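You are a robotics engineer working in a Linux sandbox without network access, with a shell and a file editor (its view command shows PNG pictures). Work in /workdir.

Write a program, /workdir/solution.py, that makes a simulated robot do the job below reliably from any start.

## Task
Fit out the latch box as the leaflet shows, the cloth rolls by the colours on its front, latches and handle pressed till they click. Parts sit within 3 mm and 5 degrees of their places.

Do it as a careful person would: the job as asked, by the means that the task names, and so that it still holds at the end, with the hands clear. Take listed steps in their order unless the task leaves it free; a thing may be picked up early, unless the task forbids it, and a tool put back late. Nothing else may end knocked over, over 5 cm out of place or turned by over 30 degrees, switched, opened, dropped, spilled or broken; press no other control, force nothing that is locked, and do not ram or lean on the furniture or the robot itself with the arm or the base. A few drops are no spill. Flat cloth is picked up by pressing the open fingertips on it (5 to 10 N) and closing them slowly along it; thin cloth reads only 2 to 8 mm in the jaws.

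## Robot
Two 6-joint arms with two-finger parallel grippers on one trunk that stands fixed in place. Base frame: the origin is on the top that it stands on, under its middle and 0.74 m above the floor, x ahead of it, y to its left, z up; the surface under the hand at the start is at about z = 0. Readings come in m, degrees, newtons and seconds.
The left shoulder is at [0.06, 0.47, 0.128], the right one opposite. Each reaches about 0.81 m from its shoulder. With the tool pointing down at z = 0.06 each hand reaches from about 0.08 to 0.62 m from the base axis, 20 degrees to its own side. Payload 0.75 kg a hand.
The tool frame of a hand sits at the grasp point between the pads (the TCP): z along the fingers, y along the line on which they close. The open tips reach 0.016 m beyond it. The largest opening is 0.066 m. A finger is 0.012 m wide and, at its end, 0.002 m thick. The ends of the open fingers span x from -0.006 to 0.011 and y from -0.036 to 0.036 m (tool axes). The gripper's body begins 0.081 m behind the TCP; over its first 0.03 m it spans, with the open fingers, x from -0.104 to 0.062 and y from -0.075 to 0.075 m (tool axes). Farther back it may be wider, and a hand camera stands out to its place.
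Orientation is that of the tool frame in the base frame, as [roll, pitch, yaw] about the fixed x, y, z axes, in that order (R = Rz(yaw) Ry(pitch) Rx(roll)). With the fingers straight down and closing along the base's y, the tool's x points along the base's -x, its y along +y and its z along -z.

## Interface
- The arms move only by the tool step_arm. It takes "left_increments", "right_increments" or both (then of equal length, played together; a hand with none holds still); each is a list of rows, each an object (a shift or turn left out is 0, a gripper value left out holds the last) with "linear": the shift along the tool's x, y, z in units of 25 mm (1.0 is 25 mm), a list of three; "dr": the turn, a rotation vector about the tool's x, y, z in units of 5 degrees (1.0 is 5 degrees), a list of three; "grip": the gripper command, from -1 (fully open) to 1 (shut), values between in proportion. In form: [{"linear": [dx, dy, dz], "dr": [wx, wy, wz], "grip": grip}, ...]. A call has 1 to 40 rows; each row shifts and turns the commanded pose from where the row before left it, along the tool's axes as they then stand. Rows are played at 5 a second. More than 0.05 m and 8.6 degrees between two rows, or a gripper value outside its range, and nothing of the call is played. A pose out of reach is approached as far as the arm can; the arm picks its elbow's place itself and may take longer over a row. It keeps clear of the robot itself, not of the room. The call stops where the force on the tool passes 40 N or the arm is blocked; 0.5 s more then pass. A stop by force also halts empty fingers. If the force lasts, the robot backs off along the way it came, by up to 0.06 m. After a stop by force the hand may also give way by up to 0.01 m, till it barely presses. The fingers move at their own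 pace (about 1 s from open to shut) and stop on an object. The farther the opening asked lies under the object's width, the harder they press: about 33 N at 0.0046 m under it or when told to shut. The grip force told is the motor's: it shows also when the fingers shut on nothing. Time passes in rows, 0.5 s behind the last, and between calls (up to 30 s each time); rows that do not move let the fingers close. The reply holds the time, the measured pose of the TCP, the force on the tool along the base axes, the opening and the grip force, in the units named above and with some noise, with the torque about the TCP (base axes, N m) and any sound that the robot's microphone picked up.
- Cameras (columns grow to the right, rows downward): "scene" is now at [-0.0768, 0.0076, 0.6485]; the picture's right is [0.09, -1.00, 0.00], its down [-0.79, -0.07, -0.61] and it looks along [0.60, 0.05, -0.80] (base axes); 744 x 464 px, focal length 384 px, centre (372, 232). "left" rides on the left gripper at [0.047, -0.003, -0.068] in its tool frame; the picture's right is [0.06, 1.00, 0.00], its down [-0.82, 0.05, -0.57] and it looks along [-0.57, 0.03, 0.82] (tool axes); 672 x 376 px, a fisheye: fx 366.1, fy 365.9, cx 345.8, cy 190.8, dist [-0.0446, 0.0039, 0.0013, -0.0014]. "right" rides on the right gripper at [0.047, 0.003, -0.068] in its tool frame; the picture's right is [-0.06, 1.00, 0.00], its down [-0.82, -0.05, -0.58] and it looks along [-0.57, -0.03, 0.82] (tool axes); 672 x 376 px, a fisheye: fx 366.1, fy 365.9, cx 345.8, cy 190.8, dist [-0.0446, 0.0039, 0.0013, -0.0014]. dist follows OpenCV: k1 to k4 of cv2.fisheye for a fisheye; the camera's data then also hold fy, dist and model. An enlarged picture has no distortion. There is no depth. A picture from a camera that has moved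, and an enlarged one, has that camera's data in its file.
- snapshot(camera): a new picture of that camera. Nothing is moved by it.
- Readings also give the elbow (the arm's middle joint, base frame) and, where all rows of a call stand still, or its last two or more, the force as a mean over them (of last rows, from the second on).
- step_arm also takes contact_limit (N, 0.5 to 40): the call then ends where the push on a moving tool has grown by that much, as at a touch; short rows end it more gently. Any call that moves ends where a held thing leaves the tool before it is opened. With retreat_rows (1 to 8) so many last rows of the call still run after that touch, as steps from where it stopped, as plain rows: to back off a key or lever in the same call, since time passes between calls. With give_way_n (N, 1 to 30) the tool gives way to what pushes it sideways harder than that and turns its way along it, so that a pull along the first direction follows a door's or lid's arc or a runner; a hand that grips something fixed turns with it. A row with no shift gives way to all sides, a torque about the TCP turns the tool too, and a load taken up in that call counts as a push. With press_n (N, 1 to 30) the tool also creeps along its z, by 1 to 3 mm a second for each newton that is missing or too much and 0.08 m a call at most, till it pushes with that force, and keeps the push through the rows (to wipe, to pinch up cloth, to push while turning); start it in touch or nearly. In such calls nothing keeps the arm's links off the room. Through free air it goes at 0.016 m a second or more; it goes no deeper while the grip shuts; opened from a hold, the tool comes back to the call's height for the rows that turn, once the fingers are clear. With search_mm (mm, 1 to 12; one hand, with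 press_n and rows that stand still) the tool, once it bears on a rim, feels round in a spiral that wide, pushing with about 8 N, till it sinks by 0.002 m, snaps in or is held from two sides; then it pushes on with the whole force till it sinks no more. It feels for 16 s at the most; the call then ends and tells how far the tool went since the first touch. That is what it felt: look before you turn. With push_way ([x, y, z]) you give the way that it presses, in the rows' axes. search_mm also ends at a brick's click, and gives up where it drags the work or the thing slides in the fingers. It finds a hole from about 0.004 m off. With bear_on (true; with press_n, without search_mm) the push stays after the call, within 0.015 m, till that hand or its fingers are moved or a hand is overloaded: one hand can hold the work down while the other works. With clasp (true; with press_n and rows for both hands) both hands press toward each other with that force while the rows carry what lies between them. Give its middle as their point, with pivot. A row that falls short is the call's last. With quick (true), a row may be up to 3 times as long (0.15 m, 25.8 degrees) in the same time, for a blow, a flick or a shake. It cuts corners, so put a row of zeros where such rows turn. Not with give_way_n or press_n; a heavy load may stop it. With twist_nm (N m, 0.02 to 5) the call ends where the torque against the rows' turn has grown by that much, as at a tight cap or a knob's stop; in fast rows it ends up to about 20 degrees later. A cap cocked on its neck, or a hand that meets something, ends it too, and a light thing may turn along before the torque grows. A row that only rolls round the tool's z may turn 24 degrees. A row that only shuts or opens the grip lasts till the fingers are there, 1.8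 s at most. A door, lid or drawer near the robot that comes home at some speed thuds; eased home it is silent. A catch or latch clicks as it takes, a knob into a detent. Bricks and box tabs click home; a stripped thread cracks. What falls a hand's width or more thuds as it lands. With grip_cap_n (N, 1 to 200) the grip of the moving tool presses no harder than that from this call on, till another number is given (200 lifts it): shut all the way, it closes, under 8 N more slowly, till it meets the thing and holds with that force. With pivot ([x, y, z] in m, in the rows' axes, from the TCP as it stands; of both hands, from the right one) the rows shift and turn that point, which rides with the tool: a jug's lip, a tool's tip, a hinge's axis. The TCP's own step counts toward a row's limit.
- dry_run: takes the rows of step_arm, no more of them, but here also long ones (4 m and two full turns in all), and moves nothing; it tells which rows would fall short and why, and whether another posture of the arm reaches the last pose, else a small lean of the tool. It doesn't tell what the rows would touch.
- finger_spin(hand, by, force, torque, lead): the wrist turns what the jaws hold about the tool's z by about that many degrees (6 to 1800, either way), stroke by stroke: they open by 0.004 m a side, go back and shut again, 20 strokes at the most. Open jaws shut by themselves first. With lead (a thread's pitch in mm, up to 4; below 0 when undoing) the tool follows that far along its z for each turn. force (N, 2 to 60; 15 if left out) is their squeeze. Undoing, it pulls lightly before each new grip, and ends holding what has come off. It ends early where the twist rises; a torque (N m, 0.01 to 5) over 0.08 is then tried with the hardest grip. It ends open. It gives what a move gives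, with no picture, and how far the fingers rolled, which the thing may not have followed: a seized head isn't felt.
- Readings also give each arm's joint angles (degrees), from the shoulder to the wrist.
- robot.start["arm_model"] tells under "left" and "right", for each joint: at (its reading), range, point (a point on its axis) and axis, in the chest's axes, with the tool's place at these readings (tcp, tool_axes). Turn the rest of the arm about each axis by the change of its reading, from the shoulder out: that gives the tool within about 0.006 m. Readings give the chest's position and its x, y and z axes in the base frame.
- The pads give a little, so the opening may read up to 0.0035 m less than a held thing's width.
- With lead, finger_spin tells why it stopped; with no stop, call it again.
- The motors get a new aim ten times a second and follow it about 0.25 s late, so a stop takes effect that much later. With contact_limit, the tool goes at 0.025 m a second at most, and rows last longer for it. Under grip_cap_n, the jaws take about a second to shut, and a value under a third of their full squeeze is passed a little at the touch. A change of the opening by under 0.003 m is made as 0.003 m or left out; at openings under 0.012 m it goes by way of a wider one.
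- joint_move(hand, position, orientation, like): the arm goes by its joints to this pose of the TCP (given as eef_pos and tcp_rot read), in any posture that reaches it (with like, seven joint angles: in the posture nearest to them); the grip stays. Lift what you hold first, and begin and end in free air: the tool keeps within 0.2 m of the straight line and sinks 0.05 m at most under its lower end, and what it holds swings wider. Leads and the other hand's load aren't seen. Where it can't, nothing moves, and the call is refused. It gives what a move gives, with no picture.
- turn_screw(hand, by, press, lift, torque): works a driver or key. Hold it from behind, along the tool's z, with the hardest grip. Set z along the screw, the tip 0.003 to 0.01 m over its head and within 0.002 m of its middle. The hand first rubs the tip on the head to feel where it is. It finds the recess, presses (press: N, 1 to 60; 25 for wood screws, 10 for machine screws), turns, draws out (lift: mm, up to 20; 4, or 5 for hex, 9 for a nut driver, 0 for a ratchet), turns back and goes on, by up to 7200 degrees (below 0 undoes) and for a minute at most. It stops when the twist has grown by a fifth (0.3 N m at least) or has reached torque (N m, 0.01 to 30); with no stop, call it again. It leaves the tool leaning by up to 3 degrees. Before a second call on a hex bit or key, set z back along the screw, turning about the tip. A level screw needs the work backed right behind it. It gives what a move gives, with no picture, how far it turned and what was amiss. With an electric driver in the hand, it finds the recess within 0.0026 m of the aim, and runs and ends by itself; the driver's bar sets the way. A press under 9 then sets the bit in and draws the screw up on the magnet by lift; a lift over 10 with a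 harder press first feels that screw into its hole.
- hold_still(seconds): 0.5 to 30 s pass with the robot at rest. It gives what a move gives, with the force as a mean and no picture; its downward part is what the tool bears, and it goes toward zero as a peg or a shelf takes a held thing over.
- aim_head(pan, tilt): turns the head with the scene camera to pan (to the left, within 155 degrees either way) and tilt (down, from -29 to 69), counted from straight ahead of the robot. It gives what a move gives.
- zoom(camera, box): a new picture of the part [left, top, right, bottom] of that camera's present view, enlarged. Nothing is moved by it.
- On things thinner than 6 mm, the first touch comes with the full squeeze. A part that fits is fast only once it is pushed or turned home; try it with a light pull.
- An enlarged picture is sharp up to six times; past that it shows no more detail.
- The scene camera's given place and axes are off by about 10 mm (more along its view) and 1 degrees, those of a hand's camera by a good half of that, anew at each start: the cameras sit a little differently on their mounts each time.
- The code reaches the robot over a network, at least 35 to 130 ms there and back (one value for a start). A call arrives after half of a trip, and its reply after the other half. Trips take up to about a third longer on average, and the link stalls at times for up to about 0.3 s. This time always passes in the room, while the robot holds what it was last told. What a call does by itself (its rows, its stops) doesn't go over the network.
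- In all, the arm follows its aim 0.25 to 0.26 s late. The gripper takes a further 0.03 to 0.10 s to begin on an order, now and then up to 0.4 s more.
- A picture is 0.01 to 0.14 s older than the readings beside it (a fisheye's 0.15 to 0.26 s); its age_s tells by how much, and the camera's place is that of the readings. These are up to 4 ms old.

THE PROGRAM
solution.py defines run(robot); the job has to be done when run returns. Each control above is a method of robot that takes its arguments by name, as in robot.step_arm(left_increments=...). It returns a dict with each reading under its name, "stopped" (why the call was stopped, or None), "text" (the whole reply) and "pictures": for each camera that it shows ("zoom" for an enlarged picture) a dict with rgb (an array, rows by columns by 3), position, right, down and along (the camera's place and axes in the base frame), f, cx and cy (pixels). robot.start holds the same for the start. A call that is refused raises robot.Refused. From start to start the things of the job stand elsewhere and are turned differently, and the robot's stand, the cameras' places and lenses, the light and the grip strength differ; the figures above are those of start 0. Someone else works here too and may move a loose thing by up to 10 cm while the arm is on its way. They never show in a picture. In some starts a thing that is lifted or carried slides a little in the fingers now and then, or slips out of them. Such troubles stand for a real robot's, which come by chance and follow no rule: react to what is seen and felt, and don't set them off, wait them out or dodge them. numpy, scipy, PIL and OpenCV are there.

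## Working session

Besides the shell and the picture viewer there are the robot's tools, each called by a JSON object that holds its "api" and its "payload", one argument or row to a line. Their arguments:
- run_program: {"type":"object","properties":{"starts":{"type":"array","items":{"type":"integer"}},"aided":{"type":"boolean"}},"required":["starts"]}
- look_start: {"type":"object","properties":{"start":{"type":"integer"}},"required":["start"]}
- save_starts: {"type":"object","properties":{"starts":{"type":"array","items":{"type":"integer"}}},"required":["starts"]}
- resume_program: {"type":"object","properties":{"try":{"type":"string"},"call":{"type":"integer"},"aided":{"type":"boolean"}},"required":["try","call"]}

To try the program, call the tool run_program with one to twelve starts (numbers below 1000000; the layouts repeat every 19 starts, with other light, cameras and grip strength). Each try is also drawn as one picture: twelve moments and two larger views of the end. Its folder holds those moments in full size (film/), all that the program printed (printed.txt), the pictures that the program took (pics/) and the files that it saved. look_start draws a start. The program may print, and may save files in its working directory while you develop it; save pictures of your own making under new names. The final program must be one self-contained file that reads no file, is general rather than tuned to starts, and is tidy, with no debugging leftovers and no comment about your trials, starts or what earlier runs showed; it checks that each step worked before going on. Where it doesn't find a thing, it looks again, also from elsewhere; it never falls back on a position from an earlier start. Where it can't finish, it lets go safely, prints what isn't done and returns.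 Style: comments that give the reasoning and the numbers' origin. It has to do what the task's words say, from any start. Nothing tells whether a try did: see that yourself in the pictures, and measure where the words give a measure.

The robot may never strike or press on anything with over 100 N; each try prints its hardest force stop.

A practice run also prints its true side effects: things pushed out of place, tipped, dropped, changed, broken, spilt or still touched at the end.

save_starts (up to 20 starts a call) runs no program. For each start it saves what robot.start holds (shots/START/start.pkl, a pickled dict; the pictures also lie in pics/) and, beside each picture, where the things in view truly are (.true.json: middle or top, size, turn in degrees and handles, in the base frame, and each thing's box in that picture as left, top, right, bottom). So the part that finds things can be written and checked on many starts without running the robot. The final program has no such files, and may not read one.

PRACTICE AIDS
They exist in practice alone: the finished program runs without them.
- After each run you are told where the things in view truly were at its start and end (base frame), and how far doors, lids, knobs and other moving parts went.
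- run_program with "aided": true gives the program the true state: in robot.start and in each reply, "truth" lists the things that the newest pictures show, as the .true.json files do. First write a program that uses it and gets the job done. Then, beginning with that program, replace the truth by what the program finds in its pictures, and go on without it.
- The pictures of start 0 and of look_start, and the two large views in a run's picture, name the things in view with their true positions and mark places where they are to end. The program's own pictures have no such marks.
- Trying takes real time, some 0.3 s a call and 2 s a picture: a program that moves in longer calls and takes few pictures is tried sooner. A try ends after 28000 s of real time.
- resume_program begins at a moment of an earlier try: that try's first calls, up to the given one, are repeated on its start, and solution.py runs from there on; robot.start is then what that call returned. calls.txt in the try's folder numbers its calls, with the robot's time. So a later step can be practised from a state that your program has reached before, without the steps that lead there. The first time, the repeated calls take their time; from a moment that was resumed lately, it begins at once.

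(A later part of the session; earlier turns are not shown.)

```bash
cd /workdir; cat src/7_job.py
```

```text
# -------------------------------------------------------------------------------------- the job

class Job:
    # Where each hand looks at the kit before it works: x, y towards its side, z, heading inwards.
    LOOKOUTS = [(60, 240, 235, 90), (-40, 130, 215, 45), (-30, 310, 200, 15), (110, 330, 190, 60), (0, 200, 230, 70)]
    # Where it looks for parts that the scene camera does not show.
    SEARCHES = [(x, y, 190, heading) for y in (400, 260, 110) for x, heading in ((-40, 0), (100, 20), (60, 100))]
    TOLERANCE = (2.5, 4.0)  # the task's 3 mm and 5 degrees, less the error of a measurement
    PATIENCE = 12           # moves and setbacks in a row that fill no place

    def __init__(self, robot):
        self.link = Link(robot)
        self.arms = [Arm(self.link, name) for name in ("right", "left")]
        self.scene = Scene(self.link, self.arms)
        self.planner = Planner(self.scene)
        self.attempts = 0
        self.wary = True  # till the kit has been looked over anew, any doubt is a reason to do that

    # ---- getting about and looking

    def prepare(self):
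        for arm in self.arms:
            # The fingers' edges need a light background, which other spots may offer.
            for shift in ((0, 0, 0), (45, 0, 0), (-30, 0, 30), (0, 0, 50)):
                arm.go_to_park(shift)
                if arm.find_mount():
                    break
            else:
                raise Stuck(f"the {arm.name} hand's camera does not show its fingers")
        self.scene.find_kit()
        self.scene.take_stock()
        for arm in self.arms[::-1]:
            self.calibrate(arm)
            self.park(arm)

    @staticmethod
    def lookout(arm, x, y, z, heading):
        side = np.sign(arm.shoulder[1])
        return at(x, side * y, z, yaw=-side * heading) @ DOWN

    def calibrate(self, arm):
        """Learns the arm's errors from high up, where some centimetres of them do no harm."""
        good = 0
        for pose in (self.lookout(arm, *lookout) for lookout in self.LOOKOUTS):
            if good < 4 and arm.effort(pose) < np.inf:
                arm.follow(arm.sweep(arm.pose, pose))
                good += self.scene.look(arm, self.scene.pictures(arm))
        if good < 3:
            raise Stuck(f"the {arm.name} hand's camera does not recognise the kit")

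    def travel(self, arm, goal):
        for other in self.arms:
            if other is not arm:
                self.park(other)
        arm.follow(self.planner.route(arm, goal))

    def park(self, arm):
        if not arm.is_parked():
            arm.follow(self.planner.route(arm, arm.base @ arm.parked()))

    def search(self, kind):
        """Looks for the lost parts of a kind with the hands' cameras."""
        for arm, lookout in itertools.product(self.arms, self.SEARCHES):
            lost = [part for part in self.scene.loose() if part.kind is kind and part.sureness < CERTAIN]
            pose = self.lookout(arm, *lookout)
            if lost and arm.effort(pose) < 5:
                self.travel(arm, pose)
                views = self.scene.pictures(arm)
                self.scene.look(arm, views)
                self.scene.survey(views, lost)

    def recover(self, kind):
        """Takes the hands away and finds the loose parts anew, at least those of one kind."""
        views = []
        for arm in self.arms:
            if arm.load:
                self.put_aside(arm)
            if not arm.is_parked():
                views = self.scene.pictures(arm)
                if not self.scene.look(arm, views):
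                    views = []
                self.park(arm)
        self.scene.survey([self.scene.close_up(tile) for tile in Scene.TILES] + views, self.scene.loose())
        self.search(kind)
        self.wary = False

    def around(self, part, pose, margin):
        """Points that frame a close-up of a part at a pose."""
        points = carry(pose, part.shape.skin)
        return np.r_[points - margin, points + margin]

    def see_resting(self, arm, part, margin=None, least=0.5):
        """Finds the part where it should stand; with a margin round it, in the scene camera too."""
        views = self.scene.pictures(arm, margin and self.around(part, part.pose, margin))
        self.scene.sight(arm, views, part, [part.resting(0.6, 0.5), part.resting(2, 2), part.resting(5, 6)])
        part.sureness = min(part.agreement, 1)
        if part.paint == DARK:  # shadows can pass for such a part's outline, but not for its paint
            self.scene.judge(part, views[:1], [self.scene.paint_map(views[0])])
        if part.sureness < least:
            if part.sureness < 0.4:
                part.misses.append(part.pose)
            raise Setback(f"the {part.kind.name} is not seen where it was")

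    def see_held(self, arm, guided=False):
        """Finds the part in the fingers: where it was, or where a slide explains the pictures better."""
        part = arm.load
        if not arm.holds():
            raise Setback(f"the {part.kind.name} has slipped out of the fingers")
        part.pose = arm.pose @ arm.grip
        views = self.scene.pictures(arm, self.around(part, part.pose, 30))
        # Between the pads it can slide two ways and turn about the line on which they close,
        # though not far once it is down in its guides.
        doubts = [part.doubt_about(arm.pose @ PAD, (shift, 0.35, shift), (lean, spin, lean))
                  for shift, spin, lean in ((0.6, 0.6, 0.5), (3, 4, 1), (8, 15, 1))]
        self.scene.sight(arm, views, part, doubts[:2] if guided else doubts)
        if part.agreement < 0.45:
            raise Setback(f"the {part.kind.name} is not seen in the fingers")
        arm.grip = inverse(arm.pose) @ part.pose

    def show_face(self, arm, pose):
        """Turns a held plate to the scene camera near a pose: edge-on, a turn in its own plane hardly shows."""
        pivot = at(*pose[:3, 3])
        sight = unit(pose[:2, 3] - self.scene.whole.pose[:2, 3])
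        turned = [pivot @ at(yaw=yaw) @ inverse(pivot) @ pose for yaw in range(-60, 61, 15)]
        best = min(turned, key=lambda pose: arm.effort(pose @ inverse(arm.grip)) - 8 * abs(pose[:2, 1] @ sight))
        self.travel(arm, best @ inverse(arm.grip))
        self.see_held(arm)

    # ---- handling a part

    def grasp(self, part, transfer):
        hold, arm, part.pose = transfer.hold, transfer.hold.arm, transfer.source
        arm.set_opening(hold.opening)
        self.travel(arm, part.pose @ hold.pose @ at(z=-APPROACH))
        self.see_resting(arm, part, 70, least=0.7 if self.wary else 0.6)
        if self.scene.changed and self.wary:
            raise Setback("a part near the hand has been moved")
        arm.settle(part.pose @ hold.pose @ at(z=-22), PAD[:3, 3], 1.2)
        try:
            arm.glide(part.pose @ hold.pose)
            self.see_resting(arm, part)
            arm.settle(part.pose @ hold.pose, PAD[:3, 3], 0.8)
            arm.set_opening(0)
            arm.load, arm.width, arm.grip = part, hold.width, inverse(arm.pose) @ part.pose
            arm.grip[1, 3] = inverse(hold.pose)[1, 3]  # the fingers centre it
            if not arm.holds():
                raise Setback(f"the fingers missed the {part.kind.name}")
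        except Setback:
            self.let_go(arm, hold.opening)
            raise

    def let_go(self, arm, opening):
        arm.load = None
        arm.set_opening(opening)
        arm.glide(arm.pose @ at(z=-APPROACH))

    def put(self, arm, target):
        """Sets the held part down at the target, sighting it over its guides first."""
        part, kind, depth = arm.load, arm.load.kind, arm.load.kind.guide_depth(target)

        def over(height):
            return at(z=height) @ target @ inverse(arm.grip)

        def way_to(height):
            return target[:3, 3] + [0, 0, height] - (arm.pose @ arm.grip)[:3, 3]

        def height():
            return -way_to(0)[2]

        if np.greater(apart(arm.pose @ arm.grip, target), (5, 8)).any():
            if kind is SHORT and kind.on_box(target):
                self.show_face(arm, at(z=depth + 28) @ target)
            self.travel(arm, over(depth + 14))
            self.see_held(arm)
            skin = carry(over(0), arm.gripper(arm.opening + 4).skin)
            if arm.effort(over(0)) == np.inf or clearance(skin, self.scene.obstacles(arm, but=part)) < -0.5:
                raise Setback(f"the {kind.name} has slid too far in the fingers")
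            if depth:
                arm.settle(over(depth + 5), arm.grip[:3, 3], 1.5 * kind.play)
                self.see_held(arm)
                arm.settle(over(depth + 3), arm.grip[:3, 3], 0.6 * kind.play)
        stalls = 0
        while height() > 5.5:
            if depth and height() > depth - 4:
                # The first 8 mm of the guides are the hard part, and get the finest kind of move.
                level = depth - 8
                arm.nudge(arm.grip[:3, 3], way_to(level), free=False)
            else:
                level = max(height() - 18, 3)
                arm.glide(over(level), step=4, free=False)
            if height() > level + 2.5:
                stalls += 1
                if stalls > 3:
                    raise Setback(f"the {kind.name} does not go in")
                self.see_held(arm)
                arm.feel(arm.grip[:3, 3], way_to(max(height() - 6, level)), radius=0.5 + 0.5 * stalls)
        if depth and not kind.snaps:
            # Just over the floor of its place it is free to be centred.
            self.see_held(arm, guided=True)
            arm.settle(over(3), arm.grip[:3, 3], 0.7)
        arm.nudge(arm.grip[:3, 3], way_to(0), free=False, force=2)
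        self.see_held(arm, guided=depth > 0)
        # A part that snaps only has to be well down in its holes: pressing will do the rest.
        if depth and np.greater(kind.apart(part.pose, target), 6 if kind.snaps else self.TOLERANCE).any():
            raise Setback(f"the {kind.name} does not sit right")

    def persist(self, arm, target, tries=3):
        """Puts the held part at the target, drawing it back out and trying again if need be."""
        for left in range(tries)[::-1]:
            try:
                return self.put(arm, target)
            except Setback as setback:
                if not arm.holds():
                    raise
                sunk = target[2, 3] + arm.load.kind.rise(target) - (arm.pose @ arm.grip)[2, 3]
                if sunk > 0:
                    arm.glide(at(z=sunk) @ arm.pose, step=4, free=False)
                if not left:
                    raise
                print(f"Trying again: {setback}.")

    def release(self, arm, target):
        """Lets go of the part at the target, and sees that it stays there."""
        part = arm.load
        self.let_go(arm, min(arm.width + 10, OPEN))
        part.askew = False
        if not (part.kind.snaps and part.kind.on_box(target)):
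            part.pose = slid(target, part.pose)  # it has settled on the floor of its place
        self.see_resting(arm, part, 30)

    def put_aside(self, arm):
        """Frees a hand whose part has fallen or will not go where it should."""
        if arm.holds():
            haven = self.planner.aside(arm)
            self.persist(arm, haven)
            self.release(arm, haven)
        else:
            arm.load.pose, arm.load = None, None

    def press(self, arm):
        """Pushes the held part home, harder each time till it clicks."""
        clicks, angles = self.link.clicks, arm.angles
        try:
            for force in (12, 16, 19, 22, 25, 28):  # push fits take up to 24 N
                if self.link.clicks == clicks:
                    arm.drive([angles] * 2, free=False, force=force)
        except Setback as stop:
            print(f"While pressing: {stop}.")
        arm.drive([arm.angles] * 2, free=False)

    # ---- the leaflet's steps

    def sits(self, place, part, slack=0):
        if part.pose is None or part.sureness < LIKELY:
            return False
        off = np.subtract(part.kind.apart(part.pose, self.scene.box.pose @ place.pose), slack)
        # The catch of a part that has clicked sets its place more finely than the cameras can tell.
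        return part.clicked and off[0] < 5 if part.kind.snaps else np.less(off, self.TOLERANCE).all()

    def parts_for(self, place):
        return [part for part in self.scene.loose()
                if (part.kind, part.paint) == (place.kind, place.paint) and part.pose is not None]

    def tick_off(self, places):
        """Notes each of these places in which its part is seen to sit, and gives whether there is one."""
        for place in places:
            place.part = next((part for part in self.parts_for(place) if self.sits(place, part)), None)
            if place.part:
                place.part.fitted, self.attempts, self.wary = True, 0, True
        return any(place.part for place in places)

    def advance(self, places):
        """Brings one part to, or nearer to, the first of these places for which there is a way."""
        for place in places:
            target, chosen, best = self.scene.target(place), None, NO_WAY
            # The nearest part is taken, unless its way is hard and another's is easier.
            for part in sorted(self.parts_for(place), key=lambda part: apart(part.pose, target)[0]):
                if best.cost > 2 * Planner.RELAY and not part.clicked:
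                    if part.sureness < CERTAIN and self.wary:
                        raise Setback(f"the {part.kind.name} has not been seen clearly")
                    if (transfer := self.planner.plan(part, target)).cost < best.cost - 1:
                        chosen, best = part, transfer
            if chosen:
                return self.move(chosen, best, home=chosen.kind.apart(best.target, target)[0] < 5)
        raise Setback(f"no part for {places[0].name} is found or within reach")

    def move(self, part, transfer, home):
        arm, kind = transfer.hold.arm, part.kind
        regrip = np.less(apart(transfer.source, transfer.target), (5, 8)).all()
        self.grasp(part, transfer)
        if not regrip:
            arm.glide(at(z=kind.rise(part.pose)) @ arm.pose)
        clicks = self.link.clicks
        self.persist(arm, transfer.target)
        # A leaning or stretched arm pushes badly; then the part is taken again with a better hold.
        if kind.snaps and home and self.link.clicks == clicks and (regrip or arm.effort(arm.pose) < 1.8):
            self.press(arm)
        part.clicked = kind.snaps and self.link.clicks > clicks
        part.pose = arm.pose @ arm.grip
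        self.release(arm, transfer.target)

    def inspect(self, kinds):
        """Looks at the fitted parts of these kinds with the hands away, and opens each place that is amiss."""
        for arm in self.arms:
            self.park(arm)
        places = [place for step in self.scene.steps for place in step if place.kind in kinds]
        view = self.scene.close_up(grid((-60, 60), (-165, 165), (10, 165)))
        self.scene.survey([view], [place.part for place in places])
        for place in places:
            # Each was measured closely as it was let go; one far view only tells that it is still there.
            if not self.sits(place, place.part, slack=4):
                place.part.fitted, place.part = False, None
        if not all(place.part for place in places):
            raise Setback("a part that was fitted is no longer seen in its place")

    def work(self):
        upset = False
        while True:
            places = next(filter(None, self.scene.open_places()), None)
            try:
                if upset and places:
                    self.recover(places[0].kind)
                upset = False
                if not places:
                    return self.inspect([LID, LATCH, HANDLE])
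                if self.tick_off(places):
                    continue
                if places[0].kind is LID and self.wary:
                    self.inspect([ROLL])
                self.advance(places)
            except Setback as setback:
                print(f"Setback: {setback}.")
                upset = True
            self.attempts += 1
            if self.attempts > self.PATIENCE:
                raise Stuck("too many tries have failed")

    def withdraw(self):
        """Puts down what a hand still holds, as well as that goes, and takes the hands away."""
        for arm in self.arms:
            with suppress(Setback, Stuck):
                if arm.load:
                    self.put_aside(arm)
            with suppress(Setback):
                if arm.load:
                    self.let_go(arm, min(arm.width + 10, OPEN))
                if self.scene.parts:
                    self.park(arm)


def run(robot):
    job = Job(robot)
    try:
        job.prepare()
        job.work()
    except (Setback, Stuck) as trouble:
        print(f"Giving up: {trouble}.")
        job.withdraw()
    missing = [place.name for step in job.scene.open_places() for place in step]
    print(f"Not done: {', '.join(missing)}." if missing else "The box is fitted out.")
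```

{"api": "run_program", "payload": {
  "starts": [68,69,70,72,73,74,75,81],
  "aided": true
}}

```text
start 68: the program ran to its end; ended at 1513 s after 820 calls; force stops 0; side effects: none; picture: runs/023_start68/film.png
truly, at the start (base frame, m): long divider middle [0.456, -0.361, 0.041], turned -90.0 degrees; short divider middle [0.241, -0.261, 0.041], turned -90.0 degrees; short divider middle [0.241, -0.306, 0.041], turned -90.0 degrees; short divider middle [0.241, -0.351, 0.041], turned -90.0 degrees; short divider middle [0.241, -0.396, 0.041], turned -90.0 degrees; blue cloth roll middle [0.29, 0.169, 0.054], turned -90.0 degrees; blue cloth roll middle [0.213, 0.339, 0.054], turned -90.0 degrees; pink cloth roll middle [0.444, 0.339, 0.054], turned -90.0 degrees; pink cloth roll middle [0.367, 0.339, 0.054], turned -90.0 degrees; green cloth roll middle [0.213, 0.169, 0.054], turned -90.0 degrees; green cloth roll middle [0.414, 0.271, 0.054], turned 165.0 degrees; yellow cloth roll middle [0.336, 0.273, 0.054], turned -99.0 degrees; yellow cloth roll middle [0.279, 0.374, 0.054], turned 22.0 degrees; purple cloth roll middle [0.444, 0.169, 0.054], turned -90.0 degrees; purple cloth roll middle [0.367, 0.169, 0.054], turned -90.0 degrees; clear lid middle [0.416, -0.056, 0.035], turned -90.0 degrees
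truly, at the end (base frame, m): long divider middle [0.241, -0.055, 0.045], turned -90.0 degrees; short divider middle [0.241, 0.021, 0.045], turned -90.0 degrees; short divider middle [0.241, -0.03, 0.045], turned -90.0 degrees; short divider middle [0.242, -0.081, 0.045], turned -90.0 degrees; short divider middle [0.242, -0.132, 0.045], turned -90.0 degrees; blue cloth roll middle [0.267, 0.047, 0.058], turned -105.0 degrees; blue cloth roll middle [0.215, 0.046, 0.058], turned -90.0 degrees; pink cloth roll middle [0.215, -0.004, 0.058], turned -120.0 degrees; pink cloth roll middle [0.267, -0.005, 0.058], turned -105.0 degrees; green cloth roll middle [0.268, -0.056, 0.058], turned -78.0 degrees; green cloth roll middle [0.216, -0.056, 0.058], turned 148.0 degrees; yellow cloth roll middle [0.268, -0.105, 0.058], turned -145.0 degrees; yellow cloth roll middle [0.216, -0.106, 0.058], turned 10.0 degrees; purple cloth roll middle [0.217, -0.158, 0.058], turned -179.0 degrees; purple cloth roll middle [0.267, -0.157, 0.058], turned -156.0 degrees; clear lid middle [0.242, -0.055, 0.099], turned -90.0 degrees
1274 Setback: a pose was out of reach.
1297 Setback: a pose was out of reach.
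1318 Setback: a pose was out of reach.
1346 Setback: a pose was out of reach.
1513 The box is fitted out.

start 69: the program ran to its end; ended at 1529 s after 816 calls; force stops 0; side effects: none; picture: runs/023_start69/film.png
truly, at the start (base frame, m): long divider middle [0.456, -0.211, 0.041], turned -90.0 degrees; short divider middle [0.241, -0.111, 0.041], turned -90.0 degrees; short divider middle [0.241, -0.156, 0.041], turned -90.0 degrees; short divider middle [0.241, -0.201, 0.041], turned -90.0 degrees; short divider middle [0.241, -0.246, 0.041], turned -90.0 degrees; blue cloth roll middle [0.29, 0.319, 0.054], turned -90.0 degrees; blue cloth roll middle [0.213, 0.489, 0.054], turned -90.0 degrees; pink cloth roll middle [0.444, 0.489, 0.054], turned -90.0 degrees; pink cloth roll middle [0.367, 0.489, 0.054], turned -90.0 degrees; green cloth roll middle [0.213, 0.319, 0.054], turned -90.0 degrees; green cloth roll middle [0.444, 0.404, 0.054], turned -90.0 degrees; yellow cloth roll middle [0.367, 0.404, 0.054], turned -90.0 degrees; yellow cloth roll middle [0.29, 0.489, 0.054], turned -90.0 degrees; purple cloth roll middle [0.444, 0.319, 0.054], turned -90.0 degrees; purple cloth roll middle [0.367, 0.319, 0.054], turned -90.0 degrees; clear lid middle [0.416, 0.094, 0.035], turned -90.0 degrees
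truly, at the end (base frame, m): long divider middle [0.24, 0.094, 0.045], turned -90.0 degrees; short divider middle [0.241, 0.171, 0.045], turned -90.0 degrees; short divider middle [0.24, 0.119, 0.045], turned -90.0 degrees; short divider middle [0.24, 0.069, 0.045], turned -90.0 degrees; short divider middle [0.24, 0.017, 0.045], turned -90.0 degrees; blue cloth roll middle [0.265, 0.196, 0.058], turned -120.0 degrees; blue cloth roll middle [0.215, 0.196, 0.058], turned -135.0 degrees; pink cloth roll middle [0.214, 0.146, 0.058], turned -136.0 degrees; pink cloth roll middle [0.266, 0.145, 0.058], turned -150.0 degrees; green cloth roll middle [0.266, 0.094, 0.058], turned -105.0 degrees; green cloth roll middle [0.215, 0.094, 0.058], turned -135.0 degrees; yellow cloth roll middle [0.266, 0.043, 0.058], turned -120.0 degrees; yellow cloth roll middle [0.216, 0.044, 0.058], turned -136.0 degrees; purple cloth roll middle [0.214, -0.008, 0.058], turned -104.0 degrees; purple cloth roll middle [0.266, -0.008, 0.058], turned -105.0 degrees; clear lid middle [0.24, 0.093, 0.099], turned -90.0 degrees
1529 The box is fitted out.

start 70: the program ran to its end; ended at 1438 s after 794 calls; force stops 0; side effects: none; picture: runs/023_start70/film.png
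truly, at the start (base frame, m): long divider middle [0.456, -0.311, 0.041], turned -90.0 degrees; short divider middle [0.241, -0.211, 0.041], turned -90.0 degrees; short divider middle [0.241, -0.256, 0.041], turned -90.0 degrees; short divider middle [0.241, -0.301, 0.041], turned -90.0 degrees; short divider middle [0.241, -0.346, 0.041], turned -90.0 degrees; blue cloth roll middle [0.29, 0.219, 0.054], turned -90.0 degrees; blue cloth roll middle [0.213, 0.389, 0.054], turned -90.0 degrees; pink cloth roll middle [0.444, 0.389, 0.054], turned -90.0 degrees; pink cloth roll middle [0.367, 0.389, 0.054], turned -90.0 degrees; green cloth roll middle [0.213, 0.219, 0.054], turned -90.0 degrees; green cloth roll middle [0.416, 0.309, 0.054], turned -164.0 degrees; yellow cloth roll middle [0.367, 0.304, 0.054], turned -90.0 degrees; yellow cloth roll middle [0.29, 0.389, 0.054], turned -90.0 degrees; purple cloth roll middle [0.444, 0.219, 0.054], turned -90.0 degrees; purple cloth roll middle [0.367, 0.219, 0.054], turned -90.0 degrees; clear lid middle [0.416, -0.006, 0.035], turned -90.0 degrees
truly, at the end (base frame, m): long divider middle [0.241, -0.006, 0.045], turned -90.0 degrees; short divider middle [0.241, 0.071, 0.045], turned -90.0 degrees; short divider middle [0.241, 0.019, 0.045], turned -90.0 degrees; short divider middle [0.242, -0.032, 0.045], turned -90.0 degrees; short divider middle [0.242, -0.082, 0.045], turned -90.0 degrees; blue cloth roll middle [0.268, 0.096, 0.058], turned -105.0 degrees; blue cloth roll middle [0.215, 0.095, 0.058], turned -101.0 degrees; pink cloth roll middle [0.216, 0.044, 0.058], turned -120.0 degrees; pink cloth roll middle [0.267, 0.045, 0.058], turned -121.0 degrees; green cloth roll middle [0.268, -0.005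, 0.058], turned -75.0 degrees; green cloth roll middle [0.214, -0.006, 0.058], turned -170.0 degrees; yellow cloth roll middle [0.267, -0.058, 0.058], turned -105.0 degrees; yellow cloth roll middle [0.216, -0.056, 0.058], turned -122.0 degrees; purple cloth roll middle [0.216, -0.108, 0.058], turned -119.0 degrees; purple cloth roll middle [0.268, -0.107, 0.058], turned -119.0 degrees; clear lid middle [0.242, -0.006, 0.099], turned -90.0 degrees
1160 Setback: no clear way was found for the hand.
1430 Setback: a part that was fitted is no longer seen in its place.
1430 Setback: no part for the right latch is found or within reach.
1430 Setback: no part for the right latch is found or within reach.
1430 Setback: no part for the right latch is found or within reach.
1430 Setback: no part for the right latch is found or within reach.
1430 Setback: no part for the right latch is found or within reach.
1430 The box is fitted out.

start 72: the program ran to its end; ended at 1481 s after 828 calls; force stops 0; side effects: none; picture: runs/023_start72/film.png
truly, at the start (base frame, m): long divider middle [0.456, -0.311, 0.041], turned -90.0 degrees; short divider middle [0.241, -0.211, 0.041], turned -90.0 degrees; short divider middle [0.241, -0.256, 0.041], turned -90.0 degrees; short divider middle [0.241, -0.301, 0.041], turned -90.0 degrees; short divider middle [0.241, -0.346, 0.041], turned -90.0 degrees; blue cloth roll middle [0.29, 0.219, 0.054], turned -90.0 degrees; blue cloth roll middle [0.213, 0.389, 0.054], turned -90.0 degrees; pink cloth roll middle [0.444, 0.389, 0.054], turned -90.0 degrees; pink cloth roll middle [0.367, 0.389, 0.054], turned -90.0 degrees; green cloth roll middle [0.211, 0.215, 0.054], turned -9.0 degrees; green cloth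 roll middle [0.419, 0.318, 0.054], turned 82.0 degrees; yellow cloth roll middle [0.367, 0.304, 0.054], turned -90.0 degrees; yellow cloth roll middle [0.29, 0.389, 0.054], turned -90.0 degrees; purple cloth roll middle [0.444, 0.219, 0.054], turned -90.0 degrees; purple cloth roll middle [0.367, 0.219, 0.054], turned -90.0 degrees; clear lid middle [0.416, -0.006, 0.035], turned -90.0 degrees
truly, at the end (base frame, m): long divider middle [0.241, -0.005, 0.045], turned -90.0 degrees; short divider middle [0.241, 0.071, 0.045], turned -90.0 degrees; short divider middle [0.241, 0.02, 0.045], turned -90.0 degrees; short divider middle [0.241, -0.031, 0.045], turned -90.0 degrees; short divider middle [0.241, -0.081, 0.045], turned -90.0 degrees; blue cloth roll middle [0.266, 0.096, 0.058], turned -105.0 degrees; blue cloth roll middle [0.215, 0.097, 0.058], turned -105.0 degrees; pink cloth roll middle [0.215, 0.045, 0.058], turned 150.0 degrees; pink cloth roll middle [0.267, 0.046, 0.058], turned -121.0 degrees; green cloth roll middle [0.266, -0.005, 0.058], turned 8.0 degrees; green cloth roll middle [0.214, -0.004, 0.058], turned 66.0 degrees; yellow cloth roll middle [0.266, -0.057, 0.058], turned -105.0 degrees; yellow cloth roll middle [0.214, -0.055, 0.058], turned -120.0 degrees; purple cloth roll middle [0.215, -0.107, 0.058], turned -105.0 degrees; purple cloth roll middle [0.267, -0.106, 0.058], turned -120.0 degrees; clear lid middle [0.242, -0.005, 0.099], turned -90.0 degrees
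1322 Setback: a pose was out of reach.
1467 Setback: a part that was fitted is no longer seen in its place.
1467 Setback: no part for the left latch is found or within reach.
1467 Setback: no part for the left latch is found or within reach.
1467 Setback: no part for the left latch is found or within reach.
1467 Setback: no part for the left latch is found or within reach.
1467 Setback: no part for the left latch is found or within reach.
1467 Setback: no part for the left latch is found or within reach.
1467 Setback: no part for the left latch is found or within reach.
1467 Setback: no part for the left latch is found or within reach.
1467 Setback: no part for the left latch is found or within reach.
1467 Setback: no part for the left latch is found or within reach.
1467 Setback: no part for the left latch is found or within reach.
1467 Setback: no part for the left latch is found or within reach.
1467 Giving up: too many tries have failed.
1467 Not done: the left latch.

start 73: the program ran to its end; ended at 1475 s after 798 calls; force stops 0; side effects: none; picture: runs/023_start73/film.png
truly, at the start (base frame, m): long divider middle [0.456, -0.311, 0.041], turned -90.0 degrees; short divider middle [0.241, -0.211, 0.041], turned -90.0 degrees; short divider middle [0.241, -0.256, 0.041], turned -90.0 degrees; short divider middle [0.241, -0.301, 0.041], turned -90.0 degrees; short divider middle [0.241, -0.346, 0.041], turned -90.0 degrees; blue cloth roll middle [0.28, 0.22, 0.054], turned -135.0 degrees; blue cloth roll middle [0.213, 0.389, 0.054], turned -90.0 degrees; pink cloth roll middle [0.444, 0.389, 0.054], turned -90.0 degrees; pink cloth roll middle [0.367, 0.389, 0.054], turned -90.0 degrees; green cloth roll middle [0.213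, 0.219, 0.054], turned -90.0 degrees; green cloth roll middle [0.444, 0.304, 0.054], turned -90.0 degrees; yellow cloth roll middle [0.367, 0.304, 0.054], turned -90.0 degrees; yellow cloth roll middle [0.29, 0.389, 0.054], turned -90.0 degrees; purple cloth roll middle [0.444, 0.219, 0.054], turned -90.0 degrees; purple cloth roll middle [0.367, 0.219, 0.054], turned -90.0 degrees; clear lid middle [0.416, -0.006, 0.035], turned -90.0 degrees
truly, at the end (base frame, m): long divider middle [0.241, -0.005, 0.045], turned -90.0 degrees; short divider middle [0.242, 0.071, 0.045], turned -90.0 degrees; short divider middle [0.241, 0.02, 0.045], turned -90.0 degrees; short divider middle [0.242, -0.032, 0.045], turned -90.0 degrees; short divider middle [0.241, -0.082, 0.045], turned -90.0 degrees; blue cloth roll middle [0.268, 0.097, 0.058], turned -151.0 degrees; blue cloth roll middle [0.216, 0.096, 0.058], turned -105.0 degrees; pink cloth roll middle [0.216, 0.046, 0.058], turned -120.0 degrees; pink cloth roll middle [0.269, 0.045, 0.058], turned -120.0 degrees; green cloth roll middle [0.267, -0.006, 0.058], turned -75.0 degrees; green cloth roll middle [0.216, -0.005, 0.058], turned -104.0 degrees; yellow cloth roll middle [0.267, -0.056, 0.058], turned -105.0 degrees; yellow cloth roll middle [0.215, -0.056, 0.058], turned -121.0 degrees; purple cloth roll middle [0.215, -0.107, 0.058], turned -120.0 degrees; purple cloth roll middle [0.268, -0.107, 0.058], turned -121.0 degrees; clear lid middle [0.241, -0.006, 0.099], turned -90.0 degrees
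1475 The box is fitted out.

start 74: the program ran to its end; ended at 1487 s after 813 calls; force stops 0; side effects: none; picture: runs/023_start74/film.png
truly, at the start (base frame, m): long divider middle [0.456, -0.311, 0.041], turned -90.0 degrees; short divider middle [0.241, -0.211, 0.041], turned -90.0 degrees; short divider middle [0.241, -0.256, 0.041], turned -90.0 degrees; short divider middle [0.241, -0.301, 0.041], turned -90.0 degrees; short divider middle [0.241, -0.346, 0.041], turned -90.0 degrees; blue cloth roll middle [0.29, 0.219, 0.054], turned -90.0 degrees; blue cloth roll middle [0.213, 0.389, 0.054], turned -90.0 degrees; pink cloth roll middle [0.444, 0.389, 0.054], turned -90.0 degrees; pink cloth roll middle [0.367, 0.389, 0.054], turned -90.0 degrees; green cloth roll middle [0.213, 0.219, 0.054], turned -90.0 degrees; green cloth roll middle [0.444, 0.304, 0.054], turned -90.0 degrees; yellow cloth roll middle [0.358, 0.31, 0.054], turned 46.0 degrees; yellow cloth roll middle [0.29, 0.389, 0.054], turned -90.0 degrees; purple cloth roll middle [0.444, 0.219, 0.054], turned -90.0 degrees; purple cloth roll middle [0.367, 0.219, 0.054], turned -90.0 degrees; clear lid middle [0.416, -0.006, 0.035], turned -90.0 degrees
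truly, at the end (base frame, m): long divider middle [0.241, -0.005, 0.045], turned -90.0 degrees; short divider middle [0.241, 0.071, 0.045], turned -90.0 degrees; short divider middle [0.24, 0.02, 0.045], turned -90.0 degrees; short divider middle [0.241, -0.031, 0.045], turned -90.0 degrees; short divider middle [0.241, -0.082, 0.045], turned -90.0 degrees; blue cloth roll middle [0.266, 0.096, 0.058], turned -105.0 degrees; blue cloth roll middle [0.214, 0.096, 0.058], turned -105.0 degrees; pink cloth roll middle [0.215, 0.047, 0.058], turned -120.0 degrees; pink cloth roll middle [0.266, 0.046, 0.058], turned -123.0 degrees; green cloth roll middle [0.266, -0.005, 0.058], turned -75.0 degrees; green cloth roll middle [0.215, -0.006, 0.058], turned -105.0 degrees; yellow cloth roll middle [0.266, -0.056, 0.058], turned 31.0 degrees; yellow cloth roll middle [0.214, -0.055, 0.058], turned -123.0 degrees; purple cloth roll middle [0.215, -0.108, 0.058], turned -102.0 degrees; purple cloth roll middle [0.267, -0.106, 0.058], turned -120.0 degrees; clear lid middle [0.241, -0.005, 0.099], turned -90.0 degrees
1347 Setback: a pose was out of reach.
1486 The box is fitted out.

start 75: the program ran to its end; ended at 1698 s after 864 calls; force stops 0; side effects: none; picture: runs/023_start75/film.png
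truly, at the start (base frame, m): long divider middle [0.456, -0.361, 0.041], turned -90.0 degrees; short divider middle [0.241, -0.261, 0.041], turned -90.0 degrees; short divider middle [0.241, -0.306, 0.041], turned -90.0 degrees; short divider middle [0.241, -0.351, 0.041], turned -90.0 degrees; short divider middle [0.241, -0.396, 0.041], turned -90.0 degrees; blue cloth roll middle [0.29, 0.169, 0.054], turned -90.0 degrees; blue cloth roll middle [0.213, 0.339, 0.054], turned -90.0 degrees; pink cloth roll middle [0.444, 0.339, 0.054], turned -90.0 degrees; pink cloth roll middle [0.367, 0.339, 0.054], turned -90.0 degrees; green cloth roll middle [0.213, 0.165, 0.054], turned 177.0 degrees; green cloth roll middle [0.444, 0.254, 0.054], turned -90.0 degrees; yellow cloth roll middle [0.367, 0.254, 0.054], turned -90.0 degrees; yellow cloth roll middle [0.29, 0.339, 0.054], turned -90.0 degrees; purple cloth roll middle [0.444, 0.169, 0.054], turned -90.0 degrees; purple cloth roll middle [0.367, 0.169, 0.054], turned -90.0 degrees; clear lid middle [0.416, -0.056, 0.035], turned -90.0 degrees
truly, at the end (base frame, m): long divider middle [0.242, -0.055, 0.045], turned -90.0 degrees; short divider middle [0.242, 0.022, 0.045], turned -90.0 degrees; short divider middle [0.242, -0.029, 0.045], turned -90.0 degrees; short divider middle [0.242, -0.081, 0.045], turned -90.0 degrees; short divider middle [0.242, -0.132, 0.045], turned -90.0 degrees; blue cloth roll middle [0.268, 0.046, 0.058], turned -120.0 degrees; blue cloth roll middle [0.217, 0.047, 0.058], turned -90.0 degrees; pink cloth roll middle [0.216, -0.005, 0.058], turned -123.0 degrees; pink cloth roll middle [0.268, -0.004, 0.058], turned -121.0 degrees; green cloth roll middle [0.268, -0.055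, 0.058], turned -168.0 degrees; green cloth roll middle [0.215, -0.053, 0.058], turned -104.0 degrees; yellow cloth roll middle [0.268, -0.105, 0.058], turned -135.0 degrees; yellow cloth roll middle [0.216, -0.106, 0.058], turned -105.0 degrees; purple cloth roll middle [0.217, -0.158, 0.058], turned -180.0 degrees; purple cloth roll middle [0.266, -0.158, 0.058], turned -153.0 degrees; clear lid middle [0.242, -0.055, 0.099], turned -90.0 degrees
1542 Setback: a pose was out of reach.
1564 Setback: a pose was out of reach.
1698 The box is fitted out.

start 81: the program ran to its end; ended at 1560 s after 832 calls; force stops 0; side effects: none; picture: runs/023_start81/film.png
truly, at the start (base frame, m): long divider middle [0.456, -0.261, 0.041], turned -90.0 degrees; short divider middle [0.241, -0.161, 0.041], turned -90.0 degrees; short divider middle [0.241, -0.206, 0.041], turned -90.0 degrees; short divider middle [0.241, -0.251, 0.041], turned -90.0 degrees; short divider middle [0.241, -0.296, 0.041], turned -90.0 degrees; blue cloth roll middle [0.29, 0.269, 0.054], turned -90.0 degrees; blue cloth roll middle [0.213, 0.439, 0.054], turned -90.0 degrees; pink cloth roll middle [0.444, 0.439, 0.054], turned -90.0 degrees; pink cloth roll middle [0.367, 0.439, 0.054], turned -90.0 degrees; green cloth roll middle [0.213, 0.269, 0.054], turned -90.0 degrees; green cloth roll middle [0.444, 0.354, 0.054], turned -90.0 degrees; yellow cloth roll middle [0.337, 0.351, 0.054], turned -135.0 degrees; yellow cloth roll middle [0.29, 0.439, 0.054], turned -90.0 degrees; purple cloth roll middle [0.444, 0.269, 0.054], turned -90.0 degrees; purple cloth roll middle [0.367, 0.269, 0.054], turned -90.0 degrees; clear lid middle [0.416, 0.044, 0.035],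 turned -90.0 degrees
truly, at the end (base frame, m): long divider middle [0.241, 0.045, 0.045], turned -90.0 degrees; short divider middle [0.241, 0.122, 0.045], turned -90.0 degrees; short divider middle [0.242, 0.07, 0.045], turned -90.0 degrees; short divider middle [0.241, 0.019, 0.045], turned -90.0 degrees; short divider middle [0.241, -0.032, 0.045], turned -90.0 degrees; blue cloth roll middle [0.267, 0.147, 0.058], turned -106.0 degrees; blue cloth roll middle [0.216, 0.147, 0.058], turned -120.0 degrees; pink cloth roll middle [0.215, 0.097, 0.058], turned -142.0 degrees; pink cloth roll middle [0.267, 0.095, 0.058], turned -150.0 degrees; green cloth roll middle [0.267, 0.044, 0.058], turned -74.0 degrees; green cloth roll middle [0.215, 0.044, 0.058], turned -135.0 degrees; yellow cloth roll middle [0.267, -0.006, 0.058], turned -150.0 degrees; yellow cloth roll middle [0.215, -0.006, 0.058], turned -120.0 degrees; purple cloth roll middle [0.214, -0.057, 0.058], turned -104.0 degrees; purple cloth roll middle [0.267, -0.056, 0.058], turned -102.0 degrees; clear lid middle [0.242, 0.044, 0.099], turned -90.0 degrees
546 Trying again: the short divider does not sit right.
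1560 The box is fitted out.
```

```bash
cd /workdir; cat tools/lg.sh; for s in 68 72 74 75; do echo "--- $s"; grep -n -B4 -A1 "out of reach" runs/023_start$s/log.txt | cut -c1-330 | head -16; done
```

```text
#!/bin/bash
# short view of a log: run [from-clock] [to-clock] [pattern]
awk -v a=${2:-0} -v b=${3:-99999} '$1+0>=a && $1+0<=b && $1 ~ /^[0-9.]+$/' runs/$1/log.txt | grep -E "${4:-.}" | sed -E 's/^ *([0-9.]+) +[0-9.]+ +/\1 /; s/box\[0.00 0.00 0.00 \| 0.00 0.00 0.00\] //; s/(box [0-9]+\/[0-9.]+)\[[^]]*\]/\1/; s/-0\.0 /0 /g; s/ op [0-9.]+//' | cut -c1-${W:-200}
--- 68
825-1265.7 299.7      slid? 116/1.00 [0.00 -0.00 0.00 | -0.00 -0.00 -0.00]
826-1265.7 299.7      sight latch (-20.1 -400.1 11.4 | -0.0 -0.0 179.8) 1.00 
827-1268.2 299.7   grasp/settle/glide r n=3 to (-20.1 -395.1 73.6 | -180.0 12.0 89.8) off [1.69 -0.18 1.64 | 0.35 -0.45 -0.01] F [-4. -3.  0.] op 53.8 
828-1270.0 299.8   settle/nudge/trace r n=3 to (-20.1 -395.2 73.6 | 180.0 11.8 90.1) off [0.96 0.61 0.84 | 0.04 -0.22 0.18] F [-3. -1. -3.] op 53.8 
829:1271.2 299.8    << step_arm None ["right hand out of reach, approached as far as the arm can: row 3 (row 3: the arm would meet the robot's body; short by 0.007 m and 0.0 degrees)"]
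830-1271.2 299.8   move/grasp/glide r n=3 to (-20.1 -399.7 52.1 | -180.0 12.0 89.8) off [0.49 1.26 7.12 | -0.06 -0.05 0.57] F [-2.  2.  9.] op 53.8 
831-1274.3 299.8   grasp/let_go/glide r n=6 to (-19.8 -390.3 98.0 | -179.9 12.1 90.4) off [0.68 -0.24 -0.87 | 0.03 0.02 -0.45] F [ 1.  3. -0.] op 53.8 
832:1274.3 299.8 PRINT Setback: a pose was out of reach.
833-1274.3 300.0 fit 155 look W0 0.90/0.91 0.2s cam[-0.06 0.32 0.15 | -0.03 -0.02 0.00] box[0.00 0.00 0.00 | 0.00 0.00 0.00] board 228/0.89
--
841-1290.4 303.0 fit 157 look W0 0.85/0.85 0.5s cam[-0.11 -0.37 -0.32 | -0.19 0.06 0.01] box 80/0.69[0.04 -0.00 0.00 | 0.00 0.00 0.01] board 1900/0.85 latch 118/1.00[-0.06 0.06 0.00 | 0.00 0.00 0.01] lid[0.00 0.00 0.00 | 0.00 0.00 0.00]
842-1290.4 303.2      slid? 117/1.00 [0.01 0.00 0.00 | -0.00 0.00 -0.03]
843-1290.4 303.2      sight latch (-20.2 -400.1 11.4 | -0.0 0.0 -0.1) 1.00 
844-1293.1 303.3   grasp/settle/glide r n=3 to (-20.2 -405.1 73.6 | -180.0 12.0 -90.1) off [-0.40 0.09 -0.93 | 0.10 0.24 -0.00] F [ 1.  0. -5.] op 53.8 
845:1294.3 303.3    << step_arm None ["right hand out of reach, approached as far as the arm can: row 3 (row 3: the arm would meet the robot's body; short by 0.007 m and 0.0 degrees)"]
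846-1294.3 303.3   move/grasp/glide r n=3 to (-20.2 -400.6 52.1 | 180.0 12.0 -90.1) off [-0.72 -1.86 8.09 | -0.04 0.01 0.10] F [-2. -2. 10.] op 53.8 
--- 72
854-1312.5 302.7   grasp/settle/glide r n=3 to (-20.2 -405.1 73.6 | -180.0 12.0 -90.2) off [-1.43 1.77 -0.82 | 0.01 0.09 -0.02] F [-4. -3. -4.] op 53.9 
855-1314.3 302.7   settle/nudge/trace r n=3 to (-20.2 -405.1 73.6 | -179.9 12.0 -90.8) off [-0.42 1.27 0.38 | -0.04 0.02 -0.18] F [ 4.  0. -1.] op 53.9 
856-1315.9 302.7   settle/nudge/trace r n=2 to (-20.2 -405.1 73.6 | 180.0 12.0 -91.5) off [0.13 -0.14 -0.34 | 0.13 0.15 0.12] F [ 8.  3. -1.] op 53.9 
857-1317.4 302.7   grasp/settle/glide r n=1 to (-20.2 -405.1 73.6 | -180.0 12.0 -90.2) off [0.17 1.05 0.57 | -0.09 -0.11 -0.16] F [ 3. -2.  1.] op 53.9 
858:1318.6 302.8    << step_arm None ["right hand out of reach, approached as far as the arm can: row 3 (row 3: the arm would meet the robot's body; short by 0.004 m and 0.0 degrees)"]
859-1318.6 302.8   move/grasp/glide r n=3 to (-20.2 -400.5 52.1 | -180.0 12.0 -90.2) off [-0.90 -1.07 3.45 | -0.13 -0.30 -0.24] F [ 0. -2. 10.] op 53.9 
860-1321.6 302.8   grasp/let_go/glide r n=5 to (-21.3 -409.7 94.2 | -179.8 11.9 -90.4) off [4.14 -0.13 -3.03 | 0.40 0.41 0.56] F [ 2. -2.  0.] op 53.9 
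861:1321.6 302.8 PRINT Setback: a pose was out of reach.
862-1321.6 303.2 fit 158 look W0 0.89/0.88 0.3s cam[-0.30 -0.13 0.03 | -0.01 0.06 -0.05] box 85/0.84[0.01 -0.00 0.00 | 0.00 0.00 0.00] board 1011/0.89
--- 74
884-1340.2 307.3 fit 159 look W0 0.88/0.87 0.5s cam[-0.39 -0.08 0.01 | -0.11 0.04 -0.09] box 98/0.77[-0.07 -0.01 0.00 | 0.00 0.00 -0.03] board 1963/0.88 latch 111/1.00[0.05 -0.12 0.00 | 0.00 0.00 0.03] lid 1/1.00[-0.00 0.00 0.00 | 0.00 -0.00 -0.00]
885-1340.2 307.5      slid? 112/1.00 [0.01 -0.01 0.00 | 0.00 -0.00 0.10]
886-1340.2 307.5      sight latch (-20.1 -400.1 11.4 | -0.0 0.0 -0.3) 1.00 
887-1343.0 307.6   grasp/settle/glide r n=3 to (-20.1 -405.1 73.6 | -180.0 12.0 -90.3) off [-0.03 0.11 0.39 | 0.03 -0.26 -0.28] F [-3. -3. -0.] op 53.9 
888:1344.2 307.6    << step_arm None ["right hand out of reach, approached as far as the arm can: row 3 (row 3: the arm would meet the robot's body; short by 0.006 m and 0.0 degrees)"]
889-1344.2 307.6   move/grasp/glide r n=3 to (-20.1 -400.5 52.1 | 180.0 12.0 -90.3) off [0.62 -1.43 5.92 | -0.23 -0.12 0.02] F [ 0. -2.  8.] op 53.9 
890-1347.3 307.6   grasp/let_go/glide r n=6 to (-19.7 -410.1 97.0 | -180.0 11.8 -90.3) off [-2.07 1.15 -0.56 | 0.40 0.11 -0.43] F [ 6. -2. -0.] op 53.9 
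891:1347.3 307.6 PRINT Setback: a pose was out of reach.
892-1347.3 308.1 fit 160 look W0 0.88/0.89 0.4s cam[-0.04 -0.19 0.04 | -0.01 0.04 -0.06] box 115/0.74[-0.02 -0.01 0.00 | 0.00 0.00 -0.01] board 993/0.89
--- 75
931-1535.3 368.4 fit 167 look W0 0.83/0.83 0.5s cam[-0.23 -0.03 -0.01 | -0.03 -0.12 -0.00] box[0.00 0.00 0.00 | 0.00 0.00 0.00] board 1185/0.82 latch 113/0.92[0.17 -0.01 0.00 | 0.00 0.00 0.20] lid[0.00 0.00 0.00 | 0.00 0.00 0.00]
932-1535.3 368.5      slid? 113/0.92 [0.01 0.00 0.00 | 0.00 -0.00 0.20]
933-1535.3 368.5      sight latch (-20.0 -400.0 11.4 | 0.0 0.0 179.9) 0.92 
934-1538.0 368.6   grasp/settle/glide r n=2 to (-20.0 -409.3 72.7 | -180.0 -12.0 89.9) off [-0.24 0.20 0.05 | -0.04 0.03 0.22] F [ 2.  2. -3.] op 54.1 
935:1539.2 368.6    << step_arm None ["right hand out of reach, approached as far as the arm can: row 3 (row 3: the arm would meet the robot's body; short by 0.005 m and 0.0 degrees)"]
936-1539.2 368.7   move/grasp/glide r n=3 to (-20.1 -404.7 51.2 | 180.0 -12.0 89.9) off [1.17 -1.32 5.90 | 0.13 0.16 -0.10] F [-0. -1. 11.] op 54.1 
937-1542.5 368.7   grasp/let_go/glide r n=6 to (-18.9 -414.3 96.0 | -179.8 -12.1 89.7) off [-1.39 -0.56 -0.48 | 0.06 -0.47 0.38] F [ 1.  0. -4.] op 54.1 
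938:1542.5 368.7 PRINT Setback: a pose was out of reach.
939-1542.5 369.0 fit 168 look W0 0.86/0.85 0.2s cam[-0.10 -0.14 0.04 | -0.02 -0.03 0.02] box[0.00 0.00 0.00 | 0.00 0.00 0.00] board 231/0.90
--
947-1556.7 371.6 fit 170 look W0 0.85/0.85 0.5s cam[-0.30 0.11 -0.14 | -0.13 -0.02 -0.00] box 101/0.78[-0.02 -0.01 0.00 | 0.00 0.00 -0.01] board 1914/0.84 latch 116/0.97[-0.10 -0.13 0.00 | -0.00 0.00 -0.05] lid[0.00 0.00 0.00 | 0.00 0.00 0.00]
948-1556.7 371.7      slid? 117/0.98 [-0.01 -0.02 -0.00 | -0.00 0.00 -0.13]
949-1556.7 371.7      sight latch (-20.2 -400.1 11.4 | -0.0 0.0 0.1) 0.97 
950-1559.5 371.8   grasp/settle/glide r n=3 to (-20.1 -405.1 73.6 | 180.0 12.0 -89.9) off [0.59 0.15 -0.75 | -0.02 0.22 0.15] F [3. 0. 1.] op 54.1 
951:1560.7 371.8    << step_arm None ["right hand out of reach, approached as far as the arm can: row 3 (row 3: the arm would meet the robot's body; short by 0.007 m and 0.0 degrees)"]
952-1560.7 371.8   move/grasp/glide r n=3 to (-20.2 -400.5 52.1 | -180.0 12.0 -89.9) off [-0.31 -2.25 6.01 | 0.17 0.20 0.04] F [ 0. -2.  9.] op 54.1 
```

```bash
cd /workdir; for s in 70 72; do echo "--- $s"; grep -n -B12 -A14 "no longer seen" runs/023_start$s/log.txt | cut -c1-230 | head -40; done
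```

```text
--- 70
935-1417.0 349.0   advance/move/press r n=2 to (1.4 1.3 169.1 | 179.5 9.8 -89.7) off [0.10 0.00 0.10 | 0.00 -0.00 0.00] F [-1. -3. -4.] op 14.8 load (0.1 -1.0 111.2 | -2.1 1.6 0.1)
936-1420.3 349.0   release/let_go/glide r n=6 to (1.7 -5.7 208.9 | 179.5 9.8 -89.8) off [0.16 -0.78 0.19 | 0.01 -0.11 0.03] F [-4. -8. -7.] op 25.7 
937-1420.3 350.5 fit 171 look W0 0.66/0.67/0.66 1.3s cam[-0.99 0.30 0.84 | 0.13 0.10 0.01] box 641/0.68[0.06 0.05 0.00 | 0.00 0.00 0.03] board 138/0.61 handle 271/0.94[-0.54 0.98 0.94 | 1.27 -0.14 -0.24] lid 1523/0.59[0.06 0.14 0.
938-1420.3 350.7      slid? 262/0.96 [0.01 0.29 -0.01 | 0.64 -0.03 0.08]
939-1420.3 350.7      sight handle (-0.5 -0.0 112.1 | -0.8 1.4 -0.1) 0.94 
940-1430.1 351.0   work/inspect/park r n=33 to (1.4 -527.9 278.6 | -179.9 0.0 158.0) off [-1.38 -3.35 2.61 | 0.19 0.27 -0.42] F [2. 1. 3.] op 25.7 
941-1430.1 353.7 survey 2.7s
942-1430.1 353.7      lid 6 (0.3 0.4 74.0 | 0.0 0.0 0.2) 1047 0.77 1.00
943-1430.1 353.7      latch 7 (0.0 142.9 70.6 | -0.2 -0.4 -179.6) 43 0.91 0.91
944-1430.1 353.7      latch 7 (-49.1 -0.7 10.0 | 0.0 0.0 90.0) 81 0.65 0.79
945-1430.1 353.7      handle 7 (-0.2 0.2 112.4 | -0.2 0.9 0.0) 125 0.99 0.99
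946-1430.1 353.7 survey picture 172
947:1430.1 353.7 PRINT Setback: a part that was fitted is no longer seen in its place.
948-1430.1 354.1 survey 0.3s
949-1430.1 354.1      latch 7 (-49.1 -0.7 10.0 | 0.0 0.0 90.0) 19 0.79 0.79
950-1430.1 354.2 survey picture 173
951-1430.1 354.2 PRINT Setback: no part for the right latch is found or within reach.
952-1430.1 354.8 survey 0.4s
953-1430.1 354.8      latch 7 (-49.1 -0.7 10.0 | 0.0 0.0 90.0) 18 0.83 0.79
954-1430.1 354.8 survey picture 174
955-1430.1 354.9 PRINT Setback: no part for the right latch is found or within reach.
956-1430.1 355.5 survey 0.4s
957-1430.1 355.5      latch 7 (-49.1 -0.7 10.0 | 0.0 0.0 90.0) 18 0.83 0.79
958-1430.1 355.6 survey picture 175
959-1430.1 355.6 PRINT Setback: no part for the right latch is found or within reach.
960-1430.1 356.2 survey 0.4s
961-1430.1 356.2      latch 7 (-49.1 -0.7 10.0 | 0.0 0.0 90.0) 18 0.83 0.79
--- 72
950-1453.2 321.4   advance/move/press r n=2 to (0.2 1.2 164.8 | 180.0 10.1 -90.0) off [-0.09 0.58 0.71 | -0.20 0.00 0.09] F [ -9. -19. -12.] op 14.8 load (-0.8 -0.2 113.9 | -2.3 0.9 -0.2)
951-1457.4 321.5   release/let_go/glide r n=6 to (0.2 -5.0 204.6 | 180.0 9.9 -89.9) off [-0.09 0.99 -0.41 | -0.00 0.09 -0.29] F [3. 8. 2.] op 25.8 
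952-1457.4 322.3 fit 171 look W0 0.60/0.59/0.60 0.8s cam[-0.16 0.14 -0.04 | -0.01 -0.05 -0.05] box 436/0.61[0.05 0.17 0.00 | 0.00 0.00 -0.01] board 132/0.70 handle 268/0.93[-0.05 0.97 -0.19 | 1.30 -0.13 -0.31] lid 972/0.45[0.07 0.
953-1457.4 322.5      slid? 278/0.95 [0.13 0.25 -0.15 | 0.60 -0.13 0.14]
954-1457.4 322.5      sight handle (-0.8 0.8 113.7 | -1.0 0.7 -0.4) 0.93 
955-1466.6 322.7   work/inspect/park r n=33 to (-6.9 -528.6 278.1 | -180.0 -0.1 158.1) off [0.70 -0.56 -3.49 | 0.09 0.71 -0.21] F [ 1.  1. -3.] op 25.8 
956-1466.6 327.5 survey 4.8s
957-1466.6 327.5      lid 6 (0.4 1.2 74.0 | -0.0 -0.0 0.0) 1059 0.70 1.00
958-1466.6 327.5      latch 7 (-49.6 -0.0 10.0 | 0.0 0.0 90.3) 64 0.36 0.83
959-1466.6 327.5      latch 7 (0.0 -140.8 70.3 | 2.3 0.3 -0.1) 87 0.49 0.66
960-1466.6 327.5      handle 7 (-0.6 1.1 113.4 | -0.2 0.7 -0.3) 126 0.95 0.95
961-1466.6 327.5 survey picture 172
962:1466.6 327.5 PRINT Setback: a part that was fitted is no longer seen in its place.
963-1466.6 328.0 survey 0.4s
964-1466.6 328.0      latch 7 (-49.6 -0.0 10.0 | 0.0 0.0 90.3) 19 0.79 0.83
965-1466.6 328.1 survey picture 173
966-1466.6 328.1 PRINT Setback: no part for the left latch is found or within reach.
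967-1466.6 328.7 survey 0.4s
968-1466.6 328.7      latch 7 (-49.6 -0.0 10.0 | 0.0 0.0 90.3) 18 0.83 0.83
969-1466.6 328.8 survey picture 174
970-1466.6 328.8 PRINT Setback: no part for the left latch is found or within reach.
971-1466.6 329.3 survey 0.3s
972-1466.6 329.3      latch 7 (-49.6 -0.0 10.0 | 0.0 0.0 90.3) 18 0.78 0.83
973-1466.6 329.3 survey picture 175
974-1466.6 329.4 PRINT Setback: no part for the left latch is found or within reach.
975-1466.6 329.8 survey 0.3s
976-1466.6 329.8      latch 7 (-49.6 -0.0 10.0 | 0.0 0.0 90.3) 16 0.88 0.83
```

View /workdir/runs/023_start72/f172.jpg

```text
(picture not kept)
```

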